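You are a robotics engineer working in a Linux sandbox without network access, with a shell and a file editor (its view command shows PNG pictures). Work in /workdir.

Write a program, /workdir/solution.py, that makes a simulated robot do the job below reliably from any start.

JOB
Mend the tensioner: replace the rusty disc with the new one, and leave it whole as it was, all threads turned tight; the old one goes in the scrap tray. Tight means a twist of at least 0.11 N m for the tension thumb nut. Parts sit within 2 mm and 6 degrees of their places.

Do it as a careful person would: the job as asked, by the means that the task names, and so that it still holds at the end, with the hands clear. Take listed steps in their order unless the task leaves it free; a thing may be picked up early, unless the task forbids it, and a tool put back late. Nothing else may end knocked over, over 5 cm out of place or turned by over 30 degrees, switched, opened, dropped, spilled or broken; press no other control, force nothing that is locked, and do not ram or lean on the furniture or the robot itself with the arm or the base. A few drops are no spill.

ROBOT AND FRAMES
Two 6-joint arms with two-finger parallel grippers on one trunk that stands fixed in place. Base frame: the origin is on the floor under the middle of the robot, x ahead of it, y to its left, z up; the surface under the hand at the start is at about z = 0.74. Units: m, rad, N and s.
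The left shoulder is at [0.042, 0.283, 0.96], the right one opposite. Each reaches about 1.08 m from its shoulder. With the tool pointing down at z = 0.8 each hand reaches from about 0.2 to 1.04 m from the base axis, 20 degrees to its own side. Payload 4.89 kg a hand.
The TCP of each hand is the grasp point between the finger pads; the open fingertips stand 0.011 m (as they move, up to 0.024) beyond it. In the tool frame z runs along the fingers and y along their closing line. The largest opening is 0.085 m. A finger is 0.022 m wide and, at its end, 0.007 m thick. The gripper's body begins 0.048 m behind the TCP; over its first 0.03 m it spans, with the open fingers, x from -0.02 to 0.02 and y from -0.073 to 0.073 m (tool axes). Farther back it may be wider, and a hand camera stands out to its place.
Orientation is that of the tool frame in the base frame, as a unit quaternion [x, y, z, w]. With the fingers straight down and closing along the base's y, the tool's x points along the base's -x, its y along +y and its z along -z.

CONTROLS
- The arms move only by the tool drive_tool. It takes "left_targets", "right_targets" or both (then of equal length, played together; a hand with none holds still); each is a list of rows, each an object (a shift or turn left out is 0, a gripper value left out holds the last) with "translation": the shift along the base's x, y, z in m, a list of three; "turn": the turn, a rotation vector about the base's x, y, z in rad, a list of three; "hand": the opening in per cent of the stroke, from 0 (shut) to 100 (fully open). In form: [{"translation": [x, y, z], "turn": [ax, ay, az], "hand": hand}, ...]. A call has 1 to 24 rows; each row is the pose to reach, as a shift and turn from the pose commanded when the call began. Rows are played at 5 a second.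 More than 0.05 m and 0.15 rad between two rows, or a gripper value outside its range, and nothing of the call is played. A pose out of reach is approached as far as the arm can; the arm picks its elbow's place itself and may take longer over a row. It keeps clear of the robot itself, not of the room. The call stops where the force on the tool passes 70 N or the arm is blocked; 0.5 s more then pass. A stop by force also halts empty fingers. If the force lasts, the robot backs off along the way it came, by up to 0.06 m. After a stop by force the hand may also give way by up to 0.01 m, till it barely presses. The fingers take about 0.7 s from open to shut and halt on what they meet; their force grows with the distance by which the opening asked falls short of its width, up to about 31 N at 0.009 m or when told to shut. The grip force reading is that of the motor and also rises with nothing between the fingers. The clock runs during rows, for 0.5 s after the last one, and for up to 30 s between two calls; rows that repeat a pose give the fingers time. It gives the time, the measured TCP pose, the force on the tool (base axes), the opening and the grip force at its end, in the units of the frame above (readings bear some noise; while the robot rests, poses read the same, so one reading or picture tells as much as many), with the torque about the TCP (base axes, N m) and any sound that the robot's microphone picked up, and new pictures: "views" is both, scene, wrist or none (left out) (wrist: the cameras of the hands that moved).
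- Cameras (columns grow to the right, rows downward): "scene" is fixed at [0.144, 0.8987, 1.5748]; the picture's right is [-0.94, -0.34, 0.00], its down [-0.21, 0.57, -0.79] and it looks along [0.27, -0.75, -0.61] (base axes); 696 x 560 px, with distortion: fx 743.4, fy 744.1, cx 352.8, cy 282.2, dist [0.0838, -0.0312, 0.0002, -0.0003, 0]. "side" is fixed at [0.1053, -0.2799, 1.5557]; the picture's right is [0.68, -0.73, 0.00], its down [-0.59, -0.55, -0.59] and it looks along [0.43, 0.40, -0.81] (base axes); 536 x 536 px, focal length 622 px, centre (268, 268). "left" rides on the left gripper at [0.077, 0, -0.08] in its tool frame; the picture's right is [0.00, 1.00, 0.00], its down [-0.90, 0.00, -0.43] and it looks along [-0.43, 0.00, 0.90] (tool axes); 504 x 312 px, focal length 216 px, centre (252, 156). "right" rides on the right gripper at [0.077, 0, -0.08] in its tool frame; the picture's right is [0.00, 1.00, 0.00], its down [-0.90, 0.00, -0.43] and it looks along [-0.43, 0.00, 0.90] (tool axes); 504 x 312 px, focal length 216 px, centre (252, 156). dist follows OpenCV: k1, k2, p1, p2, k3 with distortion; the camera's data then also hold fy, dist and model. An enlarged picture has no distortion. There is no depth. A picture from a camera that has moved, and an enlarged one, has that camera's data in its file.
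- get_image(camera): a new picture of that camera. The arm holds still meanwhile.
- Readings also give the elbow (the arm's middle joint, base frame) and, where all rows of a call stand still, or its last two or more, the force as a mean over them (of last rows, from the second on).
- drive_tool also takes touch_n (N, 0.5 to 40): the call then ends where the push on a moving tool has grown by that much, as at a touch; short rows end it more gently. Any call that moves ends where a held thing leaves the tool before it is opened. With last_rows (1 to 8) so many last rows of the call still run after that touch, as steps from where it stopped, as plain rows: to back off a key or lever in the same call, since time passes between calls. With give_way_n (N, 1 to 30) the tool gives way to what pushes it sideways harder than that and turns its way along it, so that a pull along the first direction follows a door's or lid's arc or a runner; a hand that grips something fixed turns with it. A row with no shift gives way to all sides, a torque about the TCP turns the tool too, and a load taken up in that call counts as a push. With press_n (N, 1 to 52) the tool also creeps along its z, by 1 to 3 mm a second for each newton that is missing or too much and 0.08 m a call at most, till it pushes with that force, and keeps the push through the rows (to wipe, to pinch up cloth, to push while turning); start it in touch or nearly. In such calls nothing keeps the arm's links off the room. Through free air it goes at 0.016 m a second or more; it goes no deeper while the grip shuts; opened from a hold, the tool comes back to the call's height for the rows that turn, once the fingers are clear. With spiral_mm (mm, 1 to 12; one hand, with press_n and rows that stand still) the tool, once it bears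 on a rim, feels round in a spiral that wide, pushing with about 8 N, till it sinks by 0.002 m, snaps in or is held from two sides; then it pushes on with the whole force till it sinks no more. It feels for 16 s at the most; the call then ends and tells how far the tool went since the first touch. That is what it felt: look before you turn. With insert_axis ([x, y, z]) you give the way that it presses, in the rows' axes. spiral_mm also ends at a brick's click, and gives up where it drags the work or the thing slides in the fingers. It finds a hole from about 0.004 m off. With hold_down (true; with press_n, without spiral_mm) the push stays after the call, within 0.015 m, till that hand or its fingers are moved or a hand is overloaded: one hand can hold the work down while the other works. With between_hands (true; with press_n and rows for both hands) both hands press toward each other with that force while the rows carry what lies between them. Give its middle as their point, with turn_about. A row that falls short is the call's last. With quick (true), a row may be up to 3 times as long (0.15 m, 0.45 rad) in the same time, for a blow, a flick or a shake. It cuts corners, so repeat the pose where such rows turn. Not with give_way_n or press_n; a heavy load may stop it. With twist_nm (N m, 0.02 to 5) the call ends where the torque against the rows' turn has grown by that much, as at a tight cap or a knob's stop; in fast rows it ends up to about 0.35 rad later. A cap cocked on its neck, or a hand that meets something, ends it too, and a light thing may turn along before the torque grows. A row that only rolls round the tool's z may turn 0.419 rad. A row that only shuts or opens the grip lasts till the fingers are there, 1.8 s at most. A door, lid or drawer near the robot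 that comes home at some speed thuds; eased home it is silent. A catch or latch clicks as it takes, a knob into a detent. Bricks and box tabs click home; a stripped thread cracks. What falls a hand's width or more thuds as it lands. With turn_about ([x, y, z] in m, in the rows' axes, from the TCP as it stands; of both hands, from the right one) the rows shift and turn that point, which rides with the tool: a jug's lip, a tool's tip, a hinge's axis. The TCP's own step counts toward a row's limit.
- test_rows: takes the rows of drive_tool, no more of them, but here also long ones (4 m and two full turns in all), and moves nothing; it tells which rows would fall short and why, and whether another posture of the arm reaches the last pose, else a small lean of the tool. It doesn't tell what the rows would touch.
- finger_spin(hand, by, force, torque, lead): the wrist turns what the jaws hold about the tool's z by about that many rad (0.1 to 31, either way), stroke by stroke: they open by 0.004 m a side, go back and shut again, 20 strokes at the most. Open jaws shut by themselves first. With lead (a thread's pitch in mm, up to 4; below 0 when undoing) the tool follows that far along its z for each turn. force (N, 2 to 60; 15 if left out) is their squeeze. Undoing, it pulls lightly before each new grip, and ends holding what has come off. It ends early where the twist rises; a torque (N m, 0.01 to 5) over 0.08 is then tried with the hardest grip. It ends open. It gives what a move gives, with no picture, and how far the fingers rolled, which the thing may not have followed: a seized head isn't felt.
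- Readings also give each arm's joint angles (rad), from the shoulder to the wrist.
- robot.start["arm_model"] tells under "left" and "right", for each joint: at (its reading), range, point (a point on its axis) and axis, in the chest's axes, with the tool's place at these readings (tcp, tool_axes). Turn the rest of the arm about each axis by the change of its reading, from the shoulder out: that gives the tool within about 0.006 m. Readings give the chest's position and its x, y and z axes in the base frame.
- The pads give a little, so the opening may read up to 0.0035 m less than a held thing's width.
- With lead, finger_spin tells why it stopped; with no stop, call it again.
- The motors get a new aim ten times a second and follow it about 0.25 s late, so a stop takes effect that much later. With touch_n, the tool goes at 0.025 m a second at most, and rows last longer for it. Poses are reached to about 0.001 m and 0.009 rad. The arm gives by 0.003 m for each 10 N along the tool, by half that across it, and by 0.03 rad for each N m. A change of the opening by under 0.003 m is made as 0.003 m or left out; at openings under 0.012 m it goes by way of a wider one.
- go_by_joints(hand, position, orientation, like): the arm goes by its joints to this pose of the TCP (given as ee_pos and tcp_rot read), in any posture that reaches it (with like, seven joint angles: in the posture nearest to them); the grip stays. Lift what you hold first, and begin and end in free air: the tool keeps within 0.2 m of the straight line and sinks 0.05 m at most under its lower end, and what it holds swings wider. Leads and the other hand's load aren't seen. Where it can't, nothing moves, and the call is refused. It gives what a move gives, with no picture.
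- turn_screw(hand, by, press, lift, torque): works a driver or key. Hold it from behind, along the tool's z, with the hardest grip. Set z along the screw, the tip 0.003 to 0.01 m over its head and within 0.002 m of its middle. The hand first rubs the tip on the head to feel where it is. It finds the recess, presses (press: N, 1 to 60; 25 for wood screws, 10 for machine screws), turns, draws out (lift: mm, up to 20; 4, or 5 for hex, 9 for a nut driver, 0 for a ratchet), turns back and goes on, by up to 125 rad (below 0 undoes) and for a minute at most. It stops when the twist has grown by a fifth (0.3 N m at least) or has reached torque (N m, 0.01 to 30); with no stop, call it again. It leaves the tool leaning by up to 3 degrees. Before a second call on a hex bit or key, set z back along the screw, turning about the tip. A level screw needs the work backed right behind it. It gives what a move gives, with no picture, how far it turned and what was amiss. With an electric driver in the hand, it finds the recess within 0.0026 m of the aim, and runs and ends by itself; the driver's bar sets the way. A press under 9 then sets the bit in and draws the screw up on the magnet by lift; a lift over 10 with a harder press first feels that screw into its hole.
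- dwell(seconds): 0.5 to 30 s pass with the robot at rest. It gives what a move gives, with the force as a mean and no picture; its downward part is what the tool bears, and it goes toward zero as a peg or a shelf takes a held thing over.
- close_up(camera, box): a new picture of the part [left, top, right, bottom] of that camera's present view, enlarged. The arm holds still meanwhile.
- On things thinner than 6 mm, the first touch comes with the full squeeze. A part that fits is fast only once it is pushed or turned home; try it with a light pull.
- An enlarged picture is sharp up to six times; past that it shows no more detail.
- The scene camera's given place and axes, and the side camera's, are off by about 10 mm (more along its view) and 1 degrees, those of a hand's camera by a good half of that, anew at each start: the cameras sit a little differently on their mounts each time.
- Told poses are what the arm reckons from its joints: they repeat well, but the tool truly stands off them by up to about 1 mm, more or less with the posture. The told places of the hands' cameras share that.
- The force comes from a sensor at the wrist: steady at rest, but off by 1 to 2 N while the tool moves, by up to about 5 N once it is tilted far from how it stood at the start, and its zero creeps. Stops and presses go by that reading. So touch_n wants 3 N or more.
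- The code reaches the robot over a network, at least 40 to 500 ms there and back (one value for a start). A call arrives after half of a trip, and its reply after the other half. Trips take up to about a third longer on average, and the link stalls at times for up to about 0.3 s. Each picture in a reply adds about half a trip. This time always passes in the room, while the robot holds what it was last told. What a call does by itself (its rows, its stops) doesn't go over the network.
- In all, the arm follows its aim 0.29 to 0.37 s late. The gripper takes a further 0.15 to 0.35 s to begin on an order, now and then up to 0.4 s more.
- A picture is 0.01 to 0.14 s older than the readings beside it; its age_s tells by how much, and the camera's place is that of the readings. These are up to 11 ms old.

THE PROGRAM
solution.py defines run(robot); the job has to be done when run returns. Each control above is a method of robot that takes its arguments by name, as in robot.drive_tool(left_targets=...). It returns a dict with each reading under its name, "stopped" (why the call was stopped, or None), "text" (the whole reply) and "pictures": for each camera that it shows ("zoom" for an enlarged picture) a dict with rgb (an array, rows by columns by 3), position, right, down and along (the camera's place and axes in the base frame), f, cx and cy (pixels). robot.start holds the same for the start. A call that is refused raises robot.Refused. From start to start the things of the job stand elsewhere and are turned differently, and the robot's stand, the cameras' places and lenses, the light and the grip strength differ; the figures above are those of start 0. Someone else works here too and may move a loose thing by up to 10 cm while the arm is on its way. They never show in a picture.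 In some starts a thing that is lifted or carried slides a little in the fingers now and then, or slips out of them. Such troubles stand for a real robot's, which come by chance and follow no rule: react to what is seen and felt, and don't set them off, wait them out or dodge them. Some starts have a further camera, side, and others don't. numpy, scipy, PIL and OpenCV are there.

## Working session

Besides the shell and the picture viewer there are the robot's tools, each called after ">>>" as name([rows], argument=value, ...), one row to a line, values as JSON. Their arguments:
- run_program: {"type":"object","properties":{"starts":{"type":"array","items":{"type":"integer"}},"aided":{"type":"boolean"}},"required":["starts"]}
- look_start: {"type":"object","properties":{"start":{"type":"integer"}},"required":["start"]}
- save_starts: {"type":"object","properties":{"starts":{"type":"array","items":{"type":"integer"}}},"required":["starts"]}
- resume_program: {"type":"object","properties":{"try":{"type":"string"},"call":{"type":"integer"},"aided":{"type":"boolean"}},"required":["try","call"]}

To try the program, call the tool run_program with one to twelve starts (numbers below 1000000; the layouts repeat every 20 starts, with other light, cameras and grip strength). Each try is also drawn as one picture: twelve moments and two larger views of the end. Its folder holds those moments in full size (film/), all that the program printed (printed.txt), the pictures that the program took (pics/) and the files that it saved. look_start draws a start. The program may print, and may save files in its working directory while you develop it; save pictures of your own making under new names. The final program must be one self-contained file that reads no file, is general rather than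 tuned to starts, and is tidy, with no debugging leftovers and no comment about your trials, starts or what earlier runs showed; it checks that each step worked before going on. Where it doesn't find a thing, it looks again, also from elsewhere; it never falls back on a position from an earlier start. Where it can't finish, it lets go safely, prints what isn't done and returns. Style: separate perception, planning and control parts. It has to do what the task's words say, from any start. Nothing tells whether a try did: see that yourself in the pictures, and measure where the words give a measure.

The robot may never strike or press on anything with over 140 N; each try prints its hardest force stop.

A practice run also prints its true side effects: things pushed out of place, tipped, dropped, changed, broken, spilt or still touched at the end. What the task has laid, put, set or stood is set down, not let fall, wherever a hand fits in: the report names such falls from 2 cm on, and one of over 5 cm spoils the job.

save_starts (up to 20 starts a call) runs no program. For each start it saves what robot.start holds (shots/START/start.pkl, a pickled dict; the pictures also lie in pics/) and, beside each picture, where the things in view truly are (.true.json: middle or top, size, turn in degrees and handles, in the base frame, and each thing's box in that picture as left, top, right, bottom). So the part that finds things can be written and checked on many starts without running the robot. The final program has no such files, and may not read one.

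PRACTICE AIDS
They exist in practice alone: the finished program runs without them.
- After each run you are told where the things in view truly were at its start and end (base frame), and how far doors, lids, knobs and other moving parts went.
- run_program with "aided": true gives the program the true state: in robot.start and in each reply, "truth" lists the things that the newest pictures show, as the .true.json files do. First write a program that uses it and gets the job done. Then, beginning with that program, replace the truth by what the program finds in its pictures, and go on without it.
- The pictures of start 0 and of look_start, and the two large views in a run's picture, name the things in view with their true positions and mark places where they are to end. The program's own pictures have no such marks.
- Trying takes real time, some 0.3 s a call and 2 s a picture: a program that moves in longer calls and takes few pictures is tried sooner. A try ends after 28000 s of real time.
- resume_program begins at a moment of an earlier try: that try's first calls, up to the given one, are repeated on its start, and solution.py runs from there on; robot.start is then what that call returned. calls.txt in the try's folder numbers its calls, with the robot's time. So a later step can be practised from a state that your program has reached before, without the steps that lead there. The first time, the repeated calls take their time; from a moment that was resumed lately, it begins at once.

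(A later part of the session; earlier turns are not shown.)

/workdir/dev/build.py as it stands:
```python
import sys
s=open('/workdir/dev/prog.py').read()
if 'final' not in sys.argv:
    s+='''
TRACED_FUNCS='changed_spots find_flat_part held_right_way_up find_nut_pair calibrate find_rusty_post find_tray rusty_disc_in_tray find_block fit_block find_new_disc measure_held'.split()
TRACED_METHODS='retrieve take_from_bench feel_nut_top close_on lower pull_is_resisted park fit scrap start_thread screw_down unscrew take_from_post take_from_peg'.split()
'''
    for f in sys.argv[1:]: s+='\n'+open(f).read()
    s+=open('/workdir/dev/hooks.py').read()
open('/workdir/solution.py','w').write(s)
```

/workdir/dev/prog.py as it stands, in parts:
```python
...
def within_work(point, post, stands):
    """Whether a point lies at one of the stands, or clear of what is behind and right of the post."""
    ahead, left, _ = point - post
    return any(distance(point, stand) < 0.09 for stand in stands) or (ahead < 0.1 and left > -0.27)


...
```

```bash
cd /workdir && python3 dev/build.py final && cmp solution.py dev/prog.py && cut -c1-190 runs/026_start75/log.txt | head -34; grep -c 'left the tool' runs/026_start75/log.txt; grep 'raised' runs/026_start75/log.txt; ls runs | tail -4
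```

```text
  #1 get_im tNone None j0 wNone FNone T0   ['taken']
  #2 get_im tNone None j0 wNone FNone T0   ['taken']
  #3 drive_ t163.0 [0.7418, 0.3412, 0.8402] j0.688 w0.0352 F[0.8, 0.1, 0.0] T0.0   
  #4 drive_ t164.4 [0.7417, 0.3408, 0.8696] j0.688 w0.0352 F[0.2, 0.1, -0.1] T-0.01   
  #5 drive_ t165.6 [0.7417, 0.3408, 0.8694] j0.003 w0.0352 F[0.3, 0.5, -0.7] T0.0   
  #6 drive_ t168.2 [0.6144, 0.1641, 1.0998] j0.215 w0.0847 F[0.1, 0.1, 0.0] T-0.01   
  #7 close_ tNone None j0 wNone FNone T0   
* changed_spots -> [[745.9, 341.2, 750.8] [684.1, 162.1, 750.8]]
  #8 drive_ t171.2 [0.7951, 0.2955, 0.8898] j-0.01 w0.0847 F[-0.4, 0.6, 0.1] T-0.01   
  #9 close_ tNone None j0 wNone FNone T0   
* find_block -> ([765.2, 295.2, 0.0] r[-0.0, -0.0, -90.0])
* fit_block -> [([765.1, 294.9, -0.8] r[-0.0, -0.0, -90.3]) 0.9481]
  #10 drive_ t173.8 [0.7414, 0.3398, 0.8397] j0.696 w0.0356 F[0.4, 0.3, 0.2] T0.0   
  #11 close_ tNone None j0 wNone FNone T0   
* fit_block -> [([765.0, 295.7, -0.1] r[-0.0, -0.0, -90.1]) 0.7220]
  #12 drive_ t175.3 [0.741, 0.3398, 0.807] j0.703 w0.0356 F[0.2, 0.6, 0.7] T0.02   
  #13 drive_ t177.1 [0.7415, 0.3397, 0.7823] j0.703 w0.0356 F[0.1, 0.8, 0.5] T0.04 {'touch_n': 6}  
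  #14 drive_ t178.5 [0.7415, 0.3397, 0.7824] j0.703 w0.0249 F[0.2, 0.7, 0.5] T0.05   
* close_on thumb nut -> True
  #15 drive_ t180.5 [0.7418, 0.3398, 0.8702] j0.703 w0.0249 F[0.3, 0.4, 0.1] T-0.01   
* take_from_peg thumb nut -> None
* retrieve thumb nut -> None
  #16 drive_ t182.7 [0.7949, 0.2952, 0.8901] j-0.01 w0.0249 F[0.2, 0.6, 0.0] T0.0   
  #17 close_ tNone None j0 wNone FNone T0   
* find_block -> ([765.2, 294.5, 0.0] r[-0.0, -0.0, -90.0])
* fit_block -> [([764.8, 294.8, -0.6] r[-0.0, -0.0, -90.3]) 0.8969]
  #18 drive_ t185.2 [0.7413, 0.34, 0.8402] j0.693 w0.0244 F[0.8, 0.2, 0.2] T0.01   
  #19 close_ tNone None j0 wNone FNone T0   
* fit_block -> [([765.3, 295.5, -0.1] r[-0.0, -0.0, -90.2]) 0.6750]
  #20 close_ tNone None j0 wNone FNone T0   
* measure_held thumb nut -> [([-0.9, 0.3, 18.1] r[0.0, 179.7, 0.0]) 0.7791]
  #21 drive_ t187.6 [0.7408, 0.3388, 0.7919] j0.702 w0.0244 F[0.5, -0.1, 0.1] T0.05   
  #22 drive_ t189.6 [0.7412, 0.3388, 0.7795] j0.703 w0.0244 F[0.7, 0.3, 0.8] T0.01 {'touch_n': 4} stopped in row 5 (left hand): touch 
* lower -> 0.7614
0
023_start83
024_start75
025_start75
026_start75
```

```bash
cd /workdir && python3 dev/build.py && echo built
```

```text
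built
```

>>> run_program(starts=[75,95,115,135,84,85,86,87,88,89,90,91])

```text
start 75: the program ran to its end; ended at 493 s after 256 calls; force stops 0; side effects: none; picture: runs/027_start75/film.png
truly, at the start (base frame, m): disc middle [0.741, 0.25, 0.764], turned -91.0 degrees; disc middle [0.665, 0.164, 0.783], turned -90.0 degrees; release washer middle [0.665, 0.164, 0.788], turned -90.0 degrees; tension spring middle [0.665, 0.164, 0.8], turned -90.0 degrees; disc middle [0.665, 0.096, 0.778], turned -90.0 degrees; disc middle [0.665, 0.096, 0.783], turned -90.0 degrees; release washer middle [0.665, 0.096, 0.788], turned -90.0 degrees; tension spring middle [0.665, 0.096, 0.8], turned -90.0 degrees; tension thumb nut middle [0.665, 0.164, 0.816], turned -90.0 degrees; tension thumb nut middle [0.665, 0.096, 0.816], turned -90.0 degrees; rusty disc middle [0.665, 0.164, 0.778], turned -90.0 degrees; scrap tray top [0.733, 0.02, 0.744], turned 76.0 degrees; eyelet anvil middle [0.61, -0.185, 0.76], turned -90.0 degrees; peg block middle [0.765, 0.295, 0.755], turned -91.0 degrees; hook anvil middle [0.61, -0.225, 0.76], turned -90.0 degrees; eyelet anvil middle [0.61, -0.265, 0.76], turned -90.0 degrees
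truly, at the end (base frame, m): disc middle [0.665, 0.164, 0.778], turned -136.0 degrees; disc middle [0.665, 0.163, 0.783], turned -91.0 degrees; release washer middle [0.665, 0.164, 0.788], turned -91.0 degrees; tension spring middle [0.665, 0.164, 0.8], turned -90.0 degrees; disc middle [0.665, 0.096, 0.778], turned -90.0 degrees; disc middle [0.665, 0.096, 0.783], turned -90.0 degrees; release washer middle [0.665, 0.096, 0.788], turned -90.0 degrees; tension spring middle [0.665, 0.096, 0.8], turned -90.0 degrees; tension thumb nut middle [0.665, 0.164, 0.816], turned 18.0 degrees; tension thumb nut middle [0.665, 0.096, 0.816], turned -90.0 degrees; rusty disc middle [0.733, 0.021, 0.746], turned -90.0 degrees; scrap tray top [0.733, 0.02, 0.744], turned 76.0 degrees; eyelet anvil middle [0.61, -0.185, 0.76], turned -90.0 degrees; hook punch middle [0.61, -0.655, 0.768], turned -90.0 degrees; scrap tray middle [0.733, 0.02, 0.751], turned 76.0 degrees; eyelet punch middle [0.61, -0.695, 0.768], turned -90.0 degrees
The tensioner is mended and the rusty disc lies in the scrap tray.
calls 256 sim 493.4 real 603

start 95: the program ran to its end; ended at 474 s after 255 calls; force stops 0; side effects: none; picture: runs/027_start95/film.png
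truly, at the start (base frame, m): disc middle [0.741, 0.25, 0.764], turned -91.0 degrees; disc middle [0.665, 0.164, 0.783], turned -90.0 degrees; release washer middle [0.665, 0.164, 0.788], turned -90.0 degrees; tension spring middle [0.665, 0.164, 0.8], turned -90.0 degrees; disc middle [0.665, 0.096, 0.778], turned -90.0 degrees; disc middle [0.665, 0.096, 0.783], turned -90.0 degrees; release washer middle [0.665, 0.096, 0.788], turned -90.0 degrees; tension spring middle [0.665, 0.096, 0.8], turned -90.0 degrees; tension thumb nut middle [0.665, 0.164, 0.816], turned -90.0 degrees; tension thumb nut middle [0.665, 0.096, 0.816], turned -90.0 degrees; rusty disc middle [0.665, 0.164, 0.778], turned -90.0 degrees; scrap tray top [0.733, 0.02, 0.744], turned 76.0 degrees; eyelet anvil middle [0.61, -0.185, 0.76], turned -90.0 degrees; hook anvil middle [0.61, -0.225, 0.76], turned -90.0 degrees; eyelet anvil middle [0.61, -0.265, 0.76], turned -90.0 degrees; anvil block middle [0.61, -0.245, 0.747], turned -90.0 degrees
truly, at the end (base frame, m): disc middle [0.664, 0.164, 0.778], turned -135.0 degrees; disc middle [0.664, 0.164, 0.783], turned -91.0 degrees; release washer middle [0.665, 0.164, 0.788], turned -91.0 degrees; tension spring middle [0.664, 0.164, 0.8], turned -89.0 degrees; disc middle [0.665, 0.096, 0.778], turned -90.0 degrees; disc middle [0.665, 0.096, 0.783], turned -90.0 degrees; release washer middle [0.665, 0.096, 0.788], turned -90.0 degrees; tension spring middle [0.665, 0.096, 0.8], turned -90.0 degrees; tension thumb nut middle [0.665, 0.164, 0.816], turned 16.0 degrees; tension thumb nut middle [0.665, 0.096, 0.816], turned -90.0 degrees; rusty disc middle [0.734, 0.02, 0.746], turned -90.0 degrees; scrap tray top [0.733, 0.02, 0.744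], turned 76.0 degrees; eyelet anvil middle [0.61, -0.185, 0.76], turned -90.0 degrees; hook punch middle [0.61, -0.655, 0.768], turned -90.0 degrees; scrap tray middle [0.733, 0.02, 0.751], turned 76.0 degrees; eyelet punch middle [0.61, -0.695, 0.768], turned -90.0 degrees
The tensioner is mended and the rusty disc lies in the scrap tray.
calls 255 sim 474.3 real 594

start 115: the program ran to its end; ended at 516 s after 255 calls; force stops 0; side effects: none; picture: runs/027_start115/film.png
truly, at the start (base frame, m): disc middle [0.74, 0.25, 0.764], turned -91.0 degrees; disc middle [0.665, 0.164, 0.783], turned -90.0 degrees; release washer middle [0.665, 0.164, 0.788], turned -90.0 degrees; tension spring middle [0.665, 0.164, 0.8], turned -90.0 degrees; disc middle [0.665, 0.096, 0.778], turned -90.0 degrees; disc middle [0.665, 0.096, 0.783], turned -90.0 degrees; release washer middle [0.665, 0.096, 0.788], turned -90.0 degrees; tension spring middle [0.665, 0.096, 0.8], turned -90.0 degrees; tension thumb nut middle [0.665, 0.164, 0.816], turned -90.0 degrees; tension thumb nut middle [0.665, 0.096, 0.816], turned -90.0 degrees; rusty disc middle [0.665, 0.164, 0.778], turned -90.0 degrees; scrap tray top [0.733, 0.02, 0.744], turned 76.0 degrees; peg block middle [0.765, 0.295, 0.755], turned -91.0 degrees; eyelet anvil middle [0.61, -0.185, 0.76], turned -90.0 degrees; hook anvil middle [0.61, -0.225, 0.76], turned -90.0 degrees; eyelet anvil middle [0.61, -0.265, 0.76], turned -90.0 degrees
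truly, at the end (base frame, m): disc middle [0.665, 0.164, 0.778], turned -136.0 degrees; disc middle [0.665, 0.164, 0.783], turned -90.0 degrees; release washer middle [0.665, 0.164, 0.788], turned -90.0 degrees; tension spring middle [0.664, 0.164, 0.8], turned -90.0 degrees; disc middle [0.665, 0.096, 0.778], turned -90.0 degrees; disc middle [0.665, 0.096, 0.783], turned -90.0 degrees; release washer middle [0.665, 0.096, 0.788], turned -90.0 degrees; tension spring middle [0.665, 0.096, 0.8], turned -90.0 degrees; tension thumb nut middle [0.665, 0.164, 0.816], turned 12.0 degrees; tension thumb nut middle [0.665, 0.096, 0.816], turned -90.0 degrees; rusty disc middle [0.733, 0.021, 0.746], turned -90.0 degrees; scrap tray top [0.733, 0.02, 0.744], turned 76.0 degrees; hook punch middle [0.61, -0.655, 0.768], turned -90.0 degrees; eyelet anvil middle [0.61, -0.185, 0.76], turned -90.0 degrees; scrap tray middle [0.733, 0.02, 0.751], turned 76.0 degrees; eyelet punch middle [0.61, -0.695, 0.768], turned -90.0 degrees
The tensioner is mended and the rusty disc lies in the scrap tray.
calls 255 sim 516.1 real 641

start 135: the program ran to its end; ended at 455 s after 254 calls; force stops 0; side effects: none; picture: runs/027_start135/film.png
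truly, at the start (base frame, m): disc middle [0.741, 0.25, 0.764], turned -91.0 degrees; disc middle [0.665, 0.164, 0.783], turned -90.0 degrees; release washer middle [0.665, 0.164, 0.788], turned -90.0 degrees; tension spring middle [0.665, 0.164, 0.8], turned -90.0 degrees; disc middle [0.665, 0.096, 0.778], turned -90.0 degrees; disc middle [0.665, 0.096, 0.783], turned -90.0 degrees; release washer middle [0.665, 0.096, 0.788], turned -90.0 degrees; tension spring middle [0.665, 0.096, 0.8], turned -90.0 degrees; tension thumb nut middle [0.665, 0.164, 0.816], turned -90.0 degrees; tension thumb nut middle [0.665, 0.096, 0.816], turned -90.0 degrees; rusty disc middle [0.665, 0.164, 0.778], turned -90.0 degrees; scrap tray top [0.733, 0.02, 0.744], turned 76.0 degrees; eyelet anvil middle [0.61, -0.185, 0.76], turned -90.0 degrees; hook anvil middle [0.61, -0.225, 0.76], turned -90.0 degrees; eyelet anvil middle [0.61, -0.265, 0.76], turned -90.0 degrees; anvil block middle [0.61, -0.245, 0.747], turned -90.0 degrees
truly, at the end (base frame, m): disc middle [0.665, 0.164, 0.778], turned -136.0 degrees; disc middle [0.665, 0.164, 0.783], turned -90.0 degrees; release washer middle [0.665, 0.164, 0.788], turned -90.0 degrees; tension spring middle [0.665, 0.164, 0.8], turned -90.0 degrees; disc middle [0.665, 0.096, 0.778], turned -90.0 degrees; disc middle [0.665, 0.096, 0.783], turned -90.0 degrees; release washer middle [0.665, 0.096, 0.788], turned -90.0 degrees; tension spring middle [0.665, 0.096, 0.8], turned -90.0 degrees; tension thumb nut middle [0.665, 0.164, 0.816], turned 15.0 degrees; tension thumb nut middle [0.665, 0.096, 0.816], turned -90.0 degrees; rusty disc middle [0.733, 0.019, 0.746], turned -90.0 degrees; scrap tray top [0.733, 0.02,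 0.744], turned 76.0 degrees; eyelet anvil middle [0.61, -0.185, 0.76], turned -90.0 degrees; hook punch middle [0.61, -0.655, 0.768], turned -90.0 degrees; scrap tray middle [0.733, 0.02, 0.751], turned 76.0 degrees; eyelet punch middle [0.61, -0.695, 0.768], turned -90.0 degrees
The tensioner is mended and the rusty disc lies in the scrap tray.
calls 254 sim 455.2 real 571

start 84: the program ran to its end; ended at 498 s after 254 calls; force stops 0; side effects: none; picture: runs/027_start84/film.png
truly, at the start (base frame, m): disc middle [0.474, 0.185, 0.764], turned -73.0 degrees; disc middle [0.565, 0.064, 0.783], turned -90.0 degrees; release washer middle [0.565, 0.064, 0.788], turned -90.0 degrees; tension spring middle [0.565, 0.064, 0.8], turned -90.0 degrees; disc middle [0.565, -0.004, 0.778], turned -90.0 degrees; disc middle [0.565, -0.004, 0.783], turned -90.0 degrees; release washer middle [0.565, -0.004, 0.788], turned -90.0 degrees; tension spring middle [0.565, -0.004, 0.8], turned -90.0 degrees; tension thumb nut middle [0.565, 0.064, 0.816], turned -90.0 degrees; tension thumb nut middle [0.565, -0.004, 0.816], turned -90.0 degrees; rusty disc middle [0.565, 0.064, 0.778], turned -90.0 degrees; scrap tray top [0.448, -0.032, 0.744], turned -77.0 degrees; leaflet middle [0.758, 0.123, 0.873], turned -90.0 degrees; peg block middle [0.484, 0.235, 0.755], turned -73.0 degrees; eyelet anvil middle [0.51, -0.285, 0.76], turned -90.0 degrees; die spring middle [0.605, -0.315, 0.762], turned -90.0 degrees
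truly, at the end (base frame, m): disc middle [0.565, 0.064, 0.778], turned -45.0 degrees; disc middle [0.565, 0.064, 0.783], turned -90.0 degrees; release washer middle [0.564, 0.064, 0.788], turned -90.0 degrees; tension spring middle [0.564, 0.064, 0.8], turned -90.0 degrees; disc middle [0.565, -0.004, 0.778], turned -90.0 degrees; disc middle [0.565, -0.004, 0.783], turned -90.0 degrees; release washer middle [0.565, -0.004, 0.788], turned -90.0 degrees; tension spring middle [0.565, -0.004, 0.8], turned -90.0 degrees; tension thumb nut middle [0.565, 0.064, 0.816], turned 5.0 degrees; tension thumb nut middle [0.565, -0.004, 0.816], turned -90.0 degrees; rusty disc middle [0.449, -0.032, 0.746], turned -90.0 degrees; scrap tray top [0.448, -0.032, 0.744], turned -77.0 degrees; scrap tray middle [0.448, -0.032, 0.751], turned -77.0 degrees; eyelet anvil middle [0.51, -0.405, 0.76], turned -90.0 degrees; leaflet middle [0.758, 0.123, 0.873], turned -90.0 degrees; eyelet anvil middle [0.51, -0.365, 0.76], turned -90.0 degrees
The tensioner is mended and the rusty disc lies in the scrap tray.
calls 254 sim 497.6 real 619

start 85: the program ran to its end; ended at 460 s after 254 calls; force stops 0; side effects: none; picture: runs/027_start85/film.png
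truly, at the start (base frame, m): disc middle [0.416, 0.202, 0.764], turned -116.0 degrees; disc middle [0.565, 0.064, 0.783], turned -90.0 degrees; release washer middle [0.565, 0.064, 0.788], turned -90.0 degrees; tension spring middle [0.565, 0.064, 0.8], turned -90.0 degrees; disc middle [0.565, -0.004, 0.778], turned -90.0 degrees; disc middle [0.565, -0.004, 0.783], turned -90.0 degrees; release washer middle [0.565, -0.004, 0.788], turned -90.0 degrees; tension spring middle [0.565, -0.004, 0.8], turned -90.0 degrees; tension thumb nut middle [0.565, 0.064, 0.816], turned -90.0 degrees; tension thumb nut middle [0.565, -0.004, 0.816], turned -90.0 degrees; rusty disc middle [0.565, 0.064, 0.778], turned -90.0 degrees; scrap tray top [0.554, -0.149, 0.744], turned -55.0 degrees; eyelet anvil middle [0.51, -0.285, 0.76], turned -90.0 degrees; hook anvil middle [0.51, -0.325, 0.76], turned -90.0 degrees; die spring middle [0.605, -0.315, 0.762], turned -90.0 degrees; eyelet anvil middle [0.51, -0.365, 0.76], turned -90.0 degrees
truly, at the end (base frame, m): disc middle [0.565, 0.064, 0.778], turned -135.0 degrees; disc middle [0.565, 0.064, 0.783], turned -90.0 degrees; release washer middle [0.565, 0.064, 0.788], turned -90.0 degrees; tension spring middle [0.564, 0.064, 0.8], turned -91.0 degrees; disc middle [0.565, -0.004, 0.778], turned -90.0 degrees; disc middle [0.565, -0.004, 0.783], turned -90.0 degrees; release washer middle [0.565, -0.004, 0.788], turned -90.0 degrees; tension spring middle [0.565, -0.004, 0.8], turned -90.0 degrees; tension thumb nut middle [0.565, 0.064, 0.816], turned 6.0 degrees; tension thumb nut middle [0.565, -0.004, 0.816], turned -90.0 degrees; rusty disc middle [0.554, -0.15, 0.746], turned -90.0 degrees; scrap tray top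 [0.554, -0.149, 0.744], turned -55.0 degrees; eyelet anvil middle [0.51, -0.405, 0.76], turned -90.0 degrees; peg block middle [0.457, 0.232, 0.755], turned -116.0 degrees; eyelet anvil middle [0.51, -0.365, 0.76], turned -90.0 degrees; scrap tray middle [0.554, -0.149, 0.751], turned -55.0 degrees
The tensioner is mended and the rusty disc lies in the scrap tray.
calls 254 sim 460.0 real 604

start 86: the program ran to its end; ended at 490 s after 254 calls; force stops 0; side effects: none; picture: runs/027_start86/film.png
truly, at the start (base frame, m): disc middle [0.441, 0.159, 0.764], turned -105.0 degrees; disc middle [0.565, 0.064, 0.783], turned -90.0 degrees; release washer middle [0.565, 0.064, 0.788], turned -90.0 degrees; tension spring middle [0.565, 0.064, 0.8], turned -90.0 degrees; disc middle [0.565, -0.004, 0.778], turned -90.0 degrees; disc middle [0.565, -0.004, 0.783], turned -90.0 degrees; release washer middle [0.565, -0.004, 0.788], turned -90.0 degrees; tension spring middle [0.565, -0.004, 0.8], turned -90.0 degrees; tension thumb nut middle [0.565, 0.064, 0.816], turned -90.0 degrees; tension thumb nut middle [0.565, -0.004, 0.816], turned -90.0 degrees; rusty disc middle [0.565, 0.064, 0.778], turned -90.0 degrees; scrap tray top [0.471, -0.16, 0.744], turned -57.0 degrees; die spring middle [0.605, -0.315, 0.762], turned -90.0 degrees; eyelet anvil middle [0.51, -0.285, 0.76], turned -90.0 degrees; hook anvil middle [0.51, -0.325, 0.76], turned -90.0 degrees; die spring middle [0.605, -0.38, 0.762], turned -90.0 degrees
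truly, at the end (base frame, m): disc middle [0.565, 0.064, 0.778], turned -135.0 degrees; disc middle [0.565, 0.063, 0.783], turned -90.0 degrees; release washer middle [0.565, 0.063, 0.788], turned -90.0 degrees; tension spring middle [0.565, 0.064, 0.8], turned -90.0 degrees; disc middle [0.565, -0.004, 0.778], turned -90.0 degrees; disc middle [0.565, -0.004, 0.783], turned -90.0 degrees; release washer middle [0.565, -0.004, 0.788], turned -90.0 degrees; tension spring middle [0.565, -0.004, 0.8], turned -90.0 degrees; tension thumb nut middle [0.565, 0.064, 0.816], turned 4.0 degrees; tension thumb nut middle [0.565, -0.004, 0.816], turned -90.0 degrees; rusty disc middle [0.471, -0.161, 0.746], turned -90.0 degrees; scrap tray top [0.471, -0.16, 0.744], turned -57.0 degrees; peg block middle [0.475, 0.196, 0.755], turned -105.0 degrees; eyelet anvil middle [0.51, -0.405, 0.76], turned -90.0 degrees; eyelet anvil middle [0.51, -0.365, 0.76], turned -90.0 degrees; scrap tray middle [0.471, -0.16, 0.751], turned -57.0 degrees
The tensioner is mended and the rusty disc lies in the scrap tray.
calls 254 sim 490.0 real 633

start 87: the program ran to its end; ended at 471 s after 254 calls; force stops 0; side effects: none; picture: runs/027_start87/film.png
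truly, at the start (base frame, m): disc middle [0.532, 0.139, 0.764], turned -94.0 degrees; disc middle [0.565, 0.014, 0.783], turned -90.0 degrees; release washer middle [0.565, 0.014, 0.788], turned -90.0 degrees; tension spring middle [0.565, 0.014, 0.8], turned -90.0 degrees; disc middle [0.565, -0.054, 0.778], turned -90.0 degrees; disc middle [0.565, -0.054, 0.783], turned -90.0 degrees; release washer middle [0.565, -0.054, 0.788], turned -90.0 degrees; tension spring middle [0.565, -0.054, 0.8], turned -90.0 degrees; tension thumb nut middle [0.565, 0.014, 0.816], turned -90.0 degrees; tension thumb nut middle [0.565, -0.054, 0.816], turned -90.0 degrees; rusty disc middle [0.565, 0.014, 0.778], turned -90.0 degrees; scrap tray top [0.596, -0.182, 0.744], turned -77.0 degrees; peg block middle [0.559, 0.182, 0.755], turned -94.0 degrees; eyelet anvil middle [0.51, -0.335, 0.76], turned -90.0 degrees; die spring middle [0.605, -0.365, 0.762], turned -90.0 degrees; hook anvil middle [0.51, -0.375, 0.76], turned -90.0 degrees
truly, at the end (base frame, m): disc middle [0.565, 0.014, 0.778], turned -135.0 degrees; disc middle [0.565, 0.014, 0.783], turned -90.0 degrees; release washer middle [0.564, 0.014, 0.788], turned -90.0 degrees; tension spring middle [0.565, 0.014, 0.8], turned -90.0 degrees; disc middle [0.565, -0.054, 0.778], turned -90.0 degrees; disc middle [0.565, -0.054, 0.783], turned -90.0 degrees; release washer middle [0.565, -0.054, 0.788], turned -90.0 degrees; tension spring middle [0.565, -0.054, 0.8], turned -90.0 degrees; tension thumb nut middle [0.565, 0.014, 0.816], turned 2.0 degrees; tension thumb nut middle [0.565, -0.054, 0.816], turned -90.0 degrees; rusty disc middle [0.598, -0.182, 0.746], turned -90.0 degrees; scrap tray top [0.596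, -0.182, 0.744], turned -77.0 degrees; eyelet anvil middle [0.51, -0.455, 0.76], turned -90.0 degrees; eyelet anvil middle [0.51, -0.415, 0.76], turned -90.0 degrees; peg block middle [0.559, 0.182, 0.755], turned -94.0 degrees; hook anvil middle [0.51, -0.375, 0.76], turned -90.0 degrees
The tensioner is mended and the rusty disc lies in the scrap tray.
calls 254 sim 470.6 real 587

start 88: the program ran to its end; ended at 458 s after 254 calls; force stops 0; side effects: none; picture: runs/027_start88/film.png
truly, at the start (base frame, m): disc middle [0.523, 0.211, 0.764], turned -102.0 degrees; disc middle [0.565, 0.064, 0.783], turned -90.0 degrees; release washer middle [0.565, 0.064, 0.788], turned -90.0 degrees; tension spring middle [0.565, 0.064, 0.8], turned -90.0 degrees; disc middle [0.565, -0.004, 0.778], turned -90.0 degrees; disc middle [0.565, -0.004, 0.783], turned -90.0 degrees; release washer middle [0.565, -0.004, 0.788], turned -90.0 degrees; tension spring middle [0.565, -0.004, 0.8], turned -90.0 degrees; tension thumb nut middle [0.565, 0.064, 0.816], turned -90.0 degrees; tension thumb nut middle [0.565, -0.004, 0.816], turned -90.0 degrees; rusty disc middle [0.565, 0.064, 0.778], turned -90.0 degrees; scrap tray top [0.596, -0.167, 0.744], turned -82.0 degrees; peg block middle [0.556, 0.249, 0.755], turned -102.0 degrees; scrap tray middle [0.596, -0.167, 0.751], turned -82.0 degrees; eyelet anvil middle [0.51, -0.285, 0.76], turned -90.0 degrees; leaflet middle [0.796, -0.086, 0.873], turned -82.0 degrees
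truly, at the end (base frame, m): disc middle [0.565, 0.064, 0.778], turned -135.0 degrees; disc middle [0.565, 0.064, 0.783], turned -91.0 degrees; release washer middle [0.565, 0.064, 0.788], turned -103.0 degrees; tension spring middle [0.564, 0.064, 0.8], turned -90.0 degrees; disc middle [0.565, -0.004, 0.778], turned -90.0 degrees; disc middle [0.565, -0.004, 0.783], turned -90.0 degrees; release washer middle [0.565, -0.004, 0.788], turned -90.0 degrees; tension spring middle [0.565, -0.004, 0.8], turned -90.0 degrees; tension thumb nut middle [0.565, 0.064, 0.816], turned 3.0 degrees; tension thumb nut middle [0.565, -0.004, 0.816], turned -90.0 degrees; rusty disc middle [0.596, -0.167, 0.746], turned -90.0 degrees; scrap tray top [0.596, -0.167, 0.744], turned -82.0 degrees; eyelet anvil middle [0.51, -0.405, 0.76], turned -90.0 degrees; eyelet anvil middle [0.51, -0.365, 0.76], turned -90.0 degrees; peg block middle [0.556, 0.249, 0.755], turned -102.0 degrees; hook anvil middle [0.51, -0.325, 0.76], turned -90.0 degrees
The tensioner is mended and the rusty disc lies in the scrap tray.
calls 254 sim 458.0 real 596

start 89: the program ran to its end; ended at 441 s after 254 calls; force stops 0; side effects: none; picture: runs/027_start89/film.png
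truly, at the start (base frame, m): disc middle [0.458, 0.164, 0.764], turned -61.0 degrees; disc middle [0.565, 0.064, 0.783], turned -90.0 degrees; release washer middle [0.565, 0.064, 0.788], turned -90.0 degrees; tension spring middle [0.565, 0.064, 0.8], turned -90.0 degrees; disc middle [0.565, -0.004, 0.778], turned -90.0 degrees; disc middle [0.565, -0.004, 0.783], turned -90.0 degrees; release washer middle [0.565, -0.004, 0.788], turned -90.0 degrees; tension spring middle [0.565, -0.004, 0.8], turned -90.0 degrees; tension thumb nut middle [0.565, 0.064, 0.816], turned -90.0 degrees; tension thumb nut middle [0.565, -0.004, 0.816], turned -90.0 degrees; rusty disc middle [0.565, 0.064, 0.778], turned -90.0 degrees; scrap tray top [0.542, -0.161, 0.744], turned -86.0 degrees; die spring middle [0.605, -0.315, 0.762], turned -90.0 degrees; die spring middle [0.605, -0.38, 0.762], turned -90.0 degrees; eyelet anvil middle [0.51, -0.285, 0.76], turned -90.0 degrees; leaflet middle [0.799, -0.059, 0.873], turned -76.0 degrees
truly, at the end (base frame, m): disc middle [0.564, 0.064, 0.778], turned -45.0 degrees; disc middle [0.565, 0.064, 0.783], turned -90.0 degrees; release washer middle [0.565, 0.064, 0.788], turned -90.0 degrees; tension spring middle [0.565, 0.064, 0.8], turned -90.0 degrees; disc middle [0.565, -0.004, 0.778], turned -90.0 degrees; disc middle [0.565, -0.004, 0.783], turned -90.0 degrees; release washer middle [0.565, -0.004, 0.788], turned -90.0 degrees; tension spring middle [0.565, -0.004, 0.8], turned -90.0 degrees; tension thumb nut middle [0.565, 0.064, 0.816], turned 9.0 degrees; tension thumb nut middle [0.565, -0.004, 0.816], turned -90.0 degrees; rusty disc middle [0.543, -0.162, 0.746], turned -90.0 degrees; scrap tray top [0.542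, -0.161, 0.744], turned -86.0 degrees; eyelet anvil middle [0.51, -0.405, 0.76], turned -90.0 degrees; peg block middle [0.458, 0.215, 0.755], turned -61.0 degrees; eyelet anvil middle [0.51, -0.365, 0.76], turned -90.0 degrees; hook anvil middle [0.51, -0.325, 0.76], turned -90.0 degrees
The tensioner is mended and the rusty disc lies in the scrap tray.
calls 254 sim 441.3 real 573

start 90: the program ran to its end; ended at 460 s after 254 calls; force stops 0; side effects: none; picture: runs/027_start90/film.png
truly, at the start (base frame, m): disc middle [0.634, 0.199, 0.764], turned -56.0 degrees; disc middle [0.565, 0.064, 0.783], turned -90.0 degrees; release washer middle [0.565, 0.064, 0.788], turned -90.0 degrees; tension spring middle [0.565, 0.064, 0.8], turned -90.0 degrees; disc middle [0.565, -0.004, 0.778], turned -90.0 degrees; disc middle [0.565, -0.004, 0.783], turned -90.0 degrees; release washer middle [0.565, -0.004, 0.788], turned -90.0 degrees; tension spring middle [0.565, -0.004, 0.8], turned -90.0 degrees; tension thumb nut middle [0.565, 0.064, 0.816], turned -90.0 degrees; tension thumb nut middle [0.565, -0.004, 0.816], turned -90.0 degrees; rusty disc middle [0.565, 0.064, 0.778], turned -90.0 degrees; scrap tray top [0.42, -0.026, 0.744], turned 36.0 degrees; die spring middle [0.605, -0.315, 0.762], turned -90.0 degrees; leaflet middle [0.793, -0.108, 0.873], turned -91.0 degrees; die spring middle [0.605, -0.38, 0.762], turned -90.0 degrees; eyelet anvil middle [0.51, -0.285, 0.76], turned -90.0 degrees
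truly, at the end (base frame, m): disc middle [0.565, 0.064, 0.778], turned -45.0 degrees; disc middle [0.564, 0.064, 0.783], turned -90.0 degrees; release washer middle [0.565, 0.064, 0.788], turned -90.0 degrees; tension spring middle [0.565, 0.063, 0.8], turned -90.0 degrees; disc middle [0.565, -0.004, 0.778], turned -90.0 degrees; disc middle [0.565, -0.004, 0.783], turned -90.0 degrees; release washer middle [0.565, -0.004, 0.788], turned -90.0 degrees; tension spring middle [0.565, -0.004, 0.8], turned -90.0 degrees; tension thumb nut middle [0.565, 0.064, 0.816], turned 9.0 degrees; tension thumb nut middle [0.565, -0.004, 0.816], turned -90.0 degrees; rusty disc middle [0.42, -0.026, 0.746], turned -90.0 degrees; scrap tray top [0.42, -0.026, 0.744], turned 36.0 degrees; scrap tray middle [0.42, -0.026, 0.751], turned 36.0 degrees; eyelet anvil middle [0.51, -0.405, 0.76], turned -90.0 degrees; eyelet anvil middle [0.51, -0.365, 0.76], turned -90.0 degrees; hook anvil middle [0.51, -0.325, 0.76], turned -90.0 degrees
The tensioner is mended and the rusty disc lies in the scrap tray.
calls 254 sim 459.6 real 593

start 91: the program ran to its end; ended at 496 s after 255 calls; force stops 0; side effects: none; picture: runs/027_start91/film.png
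truly, at the start (base frame, m): disc middle [0.496, 0.188, 0.764], turned -106.0 degrees; disc middle [0.565, 0.064, 0.783], turned -90.0 degrees; release washer middle [0.565, 0.064, 0.788], turned -90.0 degrees; tension spring middle [0.565, 0.064, 0.8], turned -90.0 degrees; disc middle [0.565, -0.004, 0.778], turned -90.0 degrees; disc middle [0.565, -0.004, 0.783], turned -90.0 degrees; release washer middle [0.565, -0.004, 0.788], turned -90.0 degrees; tension spring middle [0.565, -0.004, 0.8], turned -90.0 degrees; tension thumb nut middle [0.565, 0.064, 0.816], turned -90.0 degrees; tension thumb nut middle [0.565, -0.004, 0.816], turned -90.0 degrees; rusty disc middle [0.565, 0.064, 0.778], turned -90.0 degrees; scrap tray top [0.532, -0.155, 0.744], turned 132.0 degrees; peg block middle [0.532, 0.225, 0.755], turned -106.0 degrees; die spring middle [0.605, -0.315, 0.762], turned -90.0 degrees; die spring middle [0.605, -0.38, 0.762], turned -90.0 degrees; hook anvil middle [0.51, -0.325, 0.76], turned -90.0 degrees
truly, at the end (base frame, m): disc middle [0.565, 0.063, 0.778], turned -135.0 degrees; disc middle [0.565, 0.064, 0.783], turned -90.0 degrees; release washer middle [0.565, 0.064, 0.788], turned -89.0 degrees; tension spring middle [0.565, 0.065, 0.8], turned -90.0 degrees; disc middle [0.565, -0.004, 0.778], turned -90.0 degrees; disc middle [0.565, -0.004, 0.783], turned -90.0 degrees; release washer middle [0.565, -0.004, 0.788], turned -90.0 degrees; tension spring middle [0.565, -0.004, 0.8], turned -90.0 degrees; tension thumb nut middle [0.565, 0.064, 0.816], turned 5.0 degrees; tension thumb nut middle [0.565, -0.004, 0.816], turned -90.0 degrees; rusty disc middle [0.532, -0.154, 0.746], turned -90.0 degrees; scrap tray top [0.532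, -0.155, 0.744], turned 132.0 degrees; eyelet anvil middle [0.51, -0.405, 0.76], turned -90.0 degrees; peg block middle [0.532, 0.225, 0.755], turned -106.0 degrees; eyelet anvil middle [0.51, -0.365, 0.76], turned -90.0 degrees; scrap tray middle [0.532, -0.155, 0.751], turned 132.0 degrees
The tensioner is mended and the rusty disc lies in the scrap tray.
calls 255 sim 496.2 real 618
```

```bash
cd /workdir && python3 dev/ana.py runs/027_* | awk 'NR%3==1' | cut -c1-150; sed -i 's/(ahead < 0.1 and left > -0.27)/(ahead < 0.08 and left > -0.27)/' dev/prog.py && grep -n "ahead <" dev/prog.py && sed -i 's/^DROP_SHARE=.*/DROP_SHARE=0.0/; s/^DROP_SEED=.*/DROP_SEED=7/' dev/inj_drop.py && python3 dev/build.py dev/inj_drop.py
```

```text
115 cal 0.85 0.88 top 0.8231 0.8227 blk [1.6 1.8] q0.62 tray [5. 2.] spin 9.268 hq0.80 
135 cal 0.85 0.89 top 0.8230 0.8232 blk [2.3 1.2] q0.63 tray [5. 3.] spin 9.303 hq0.73 
75 cal 0.84 0.88 top 0.8229 0.8230 blk [1.2 1.3] q0.66 tray [6. 2.] spin 9.285 hq0.77 
84 cal 0.85 0.89 top 0.8233 0.8232 blk [1.6 1.4] q0.53 tray [0. 0.] spin 9.303 hq0.72 
85 cal 0.87 0.89 top 0.8229 0.8229 blk [2.4 1.6] q0.62 tray [2. 3.] spin 9.268 hq0.71 
86 cal 0.84 0.89 top 0.8230 0.8232 blk [1.3 1. ] q0.64 tray [3. 1.] spin 9.25 hq0.69 
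87 cal 0.84 0.88 top 0.8237 0.8229 blk [1.4 0.9] q0.61 tray [2. 3.] spin 9.233 hq0.71 
88 cal 0.87 0.90 top 0.8230 0.8229 blk [1.9 0.8] q0.65 tray [3. 3.] spin 9.32 hq0.74 
89 cal 0.86 0.89 top 0.8229 0.8230 blk [1.7 0.8] q0.46 tray [1. 2.] spin 9.32 hq0.75 
90 cal 0.86 0.90 top 0.8234 0.8229 blk [1.5 1.3] q0.46 tray [1. 1.] spin 9.268 hq0.73 
91 cal 0.85 0.89 top 0.8238 0.8229 blk [1.6 1.1] q0.61 tray [4. 2.] spin 9.268 hq0.71 
95 cal 0.82 0.86 top 0.8227 0.8228 blk [1.3 0.5] q0.58 tray [5. 2.] spin 9.268 hq0.76 
532:    return any(distance(point, stand) < 0.09 for stand in stands) or (ahead < 0.08 and left > -0.27)
```

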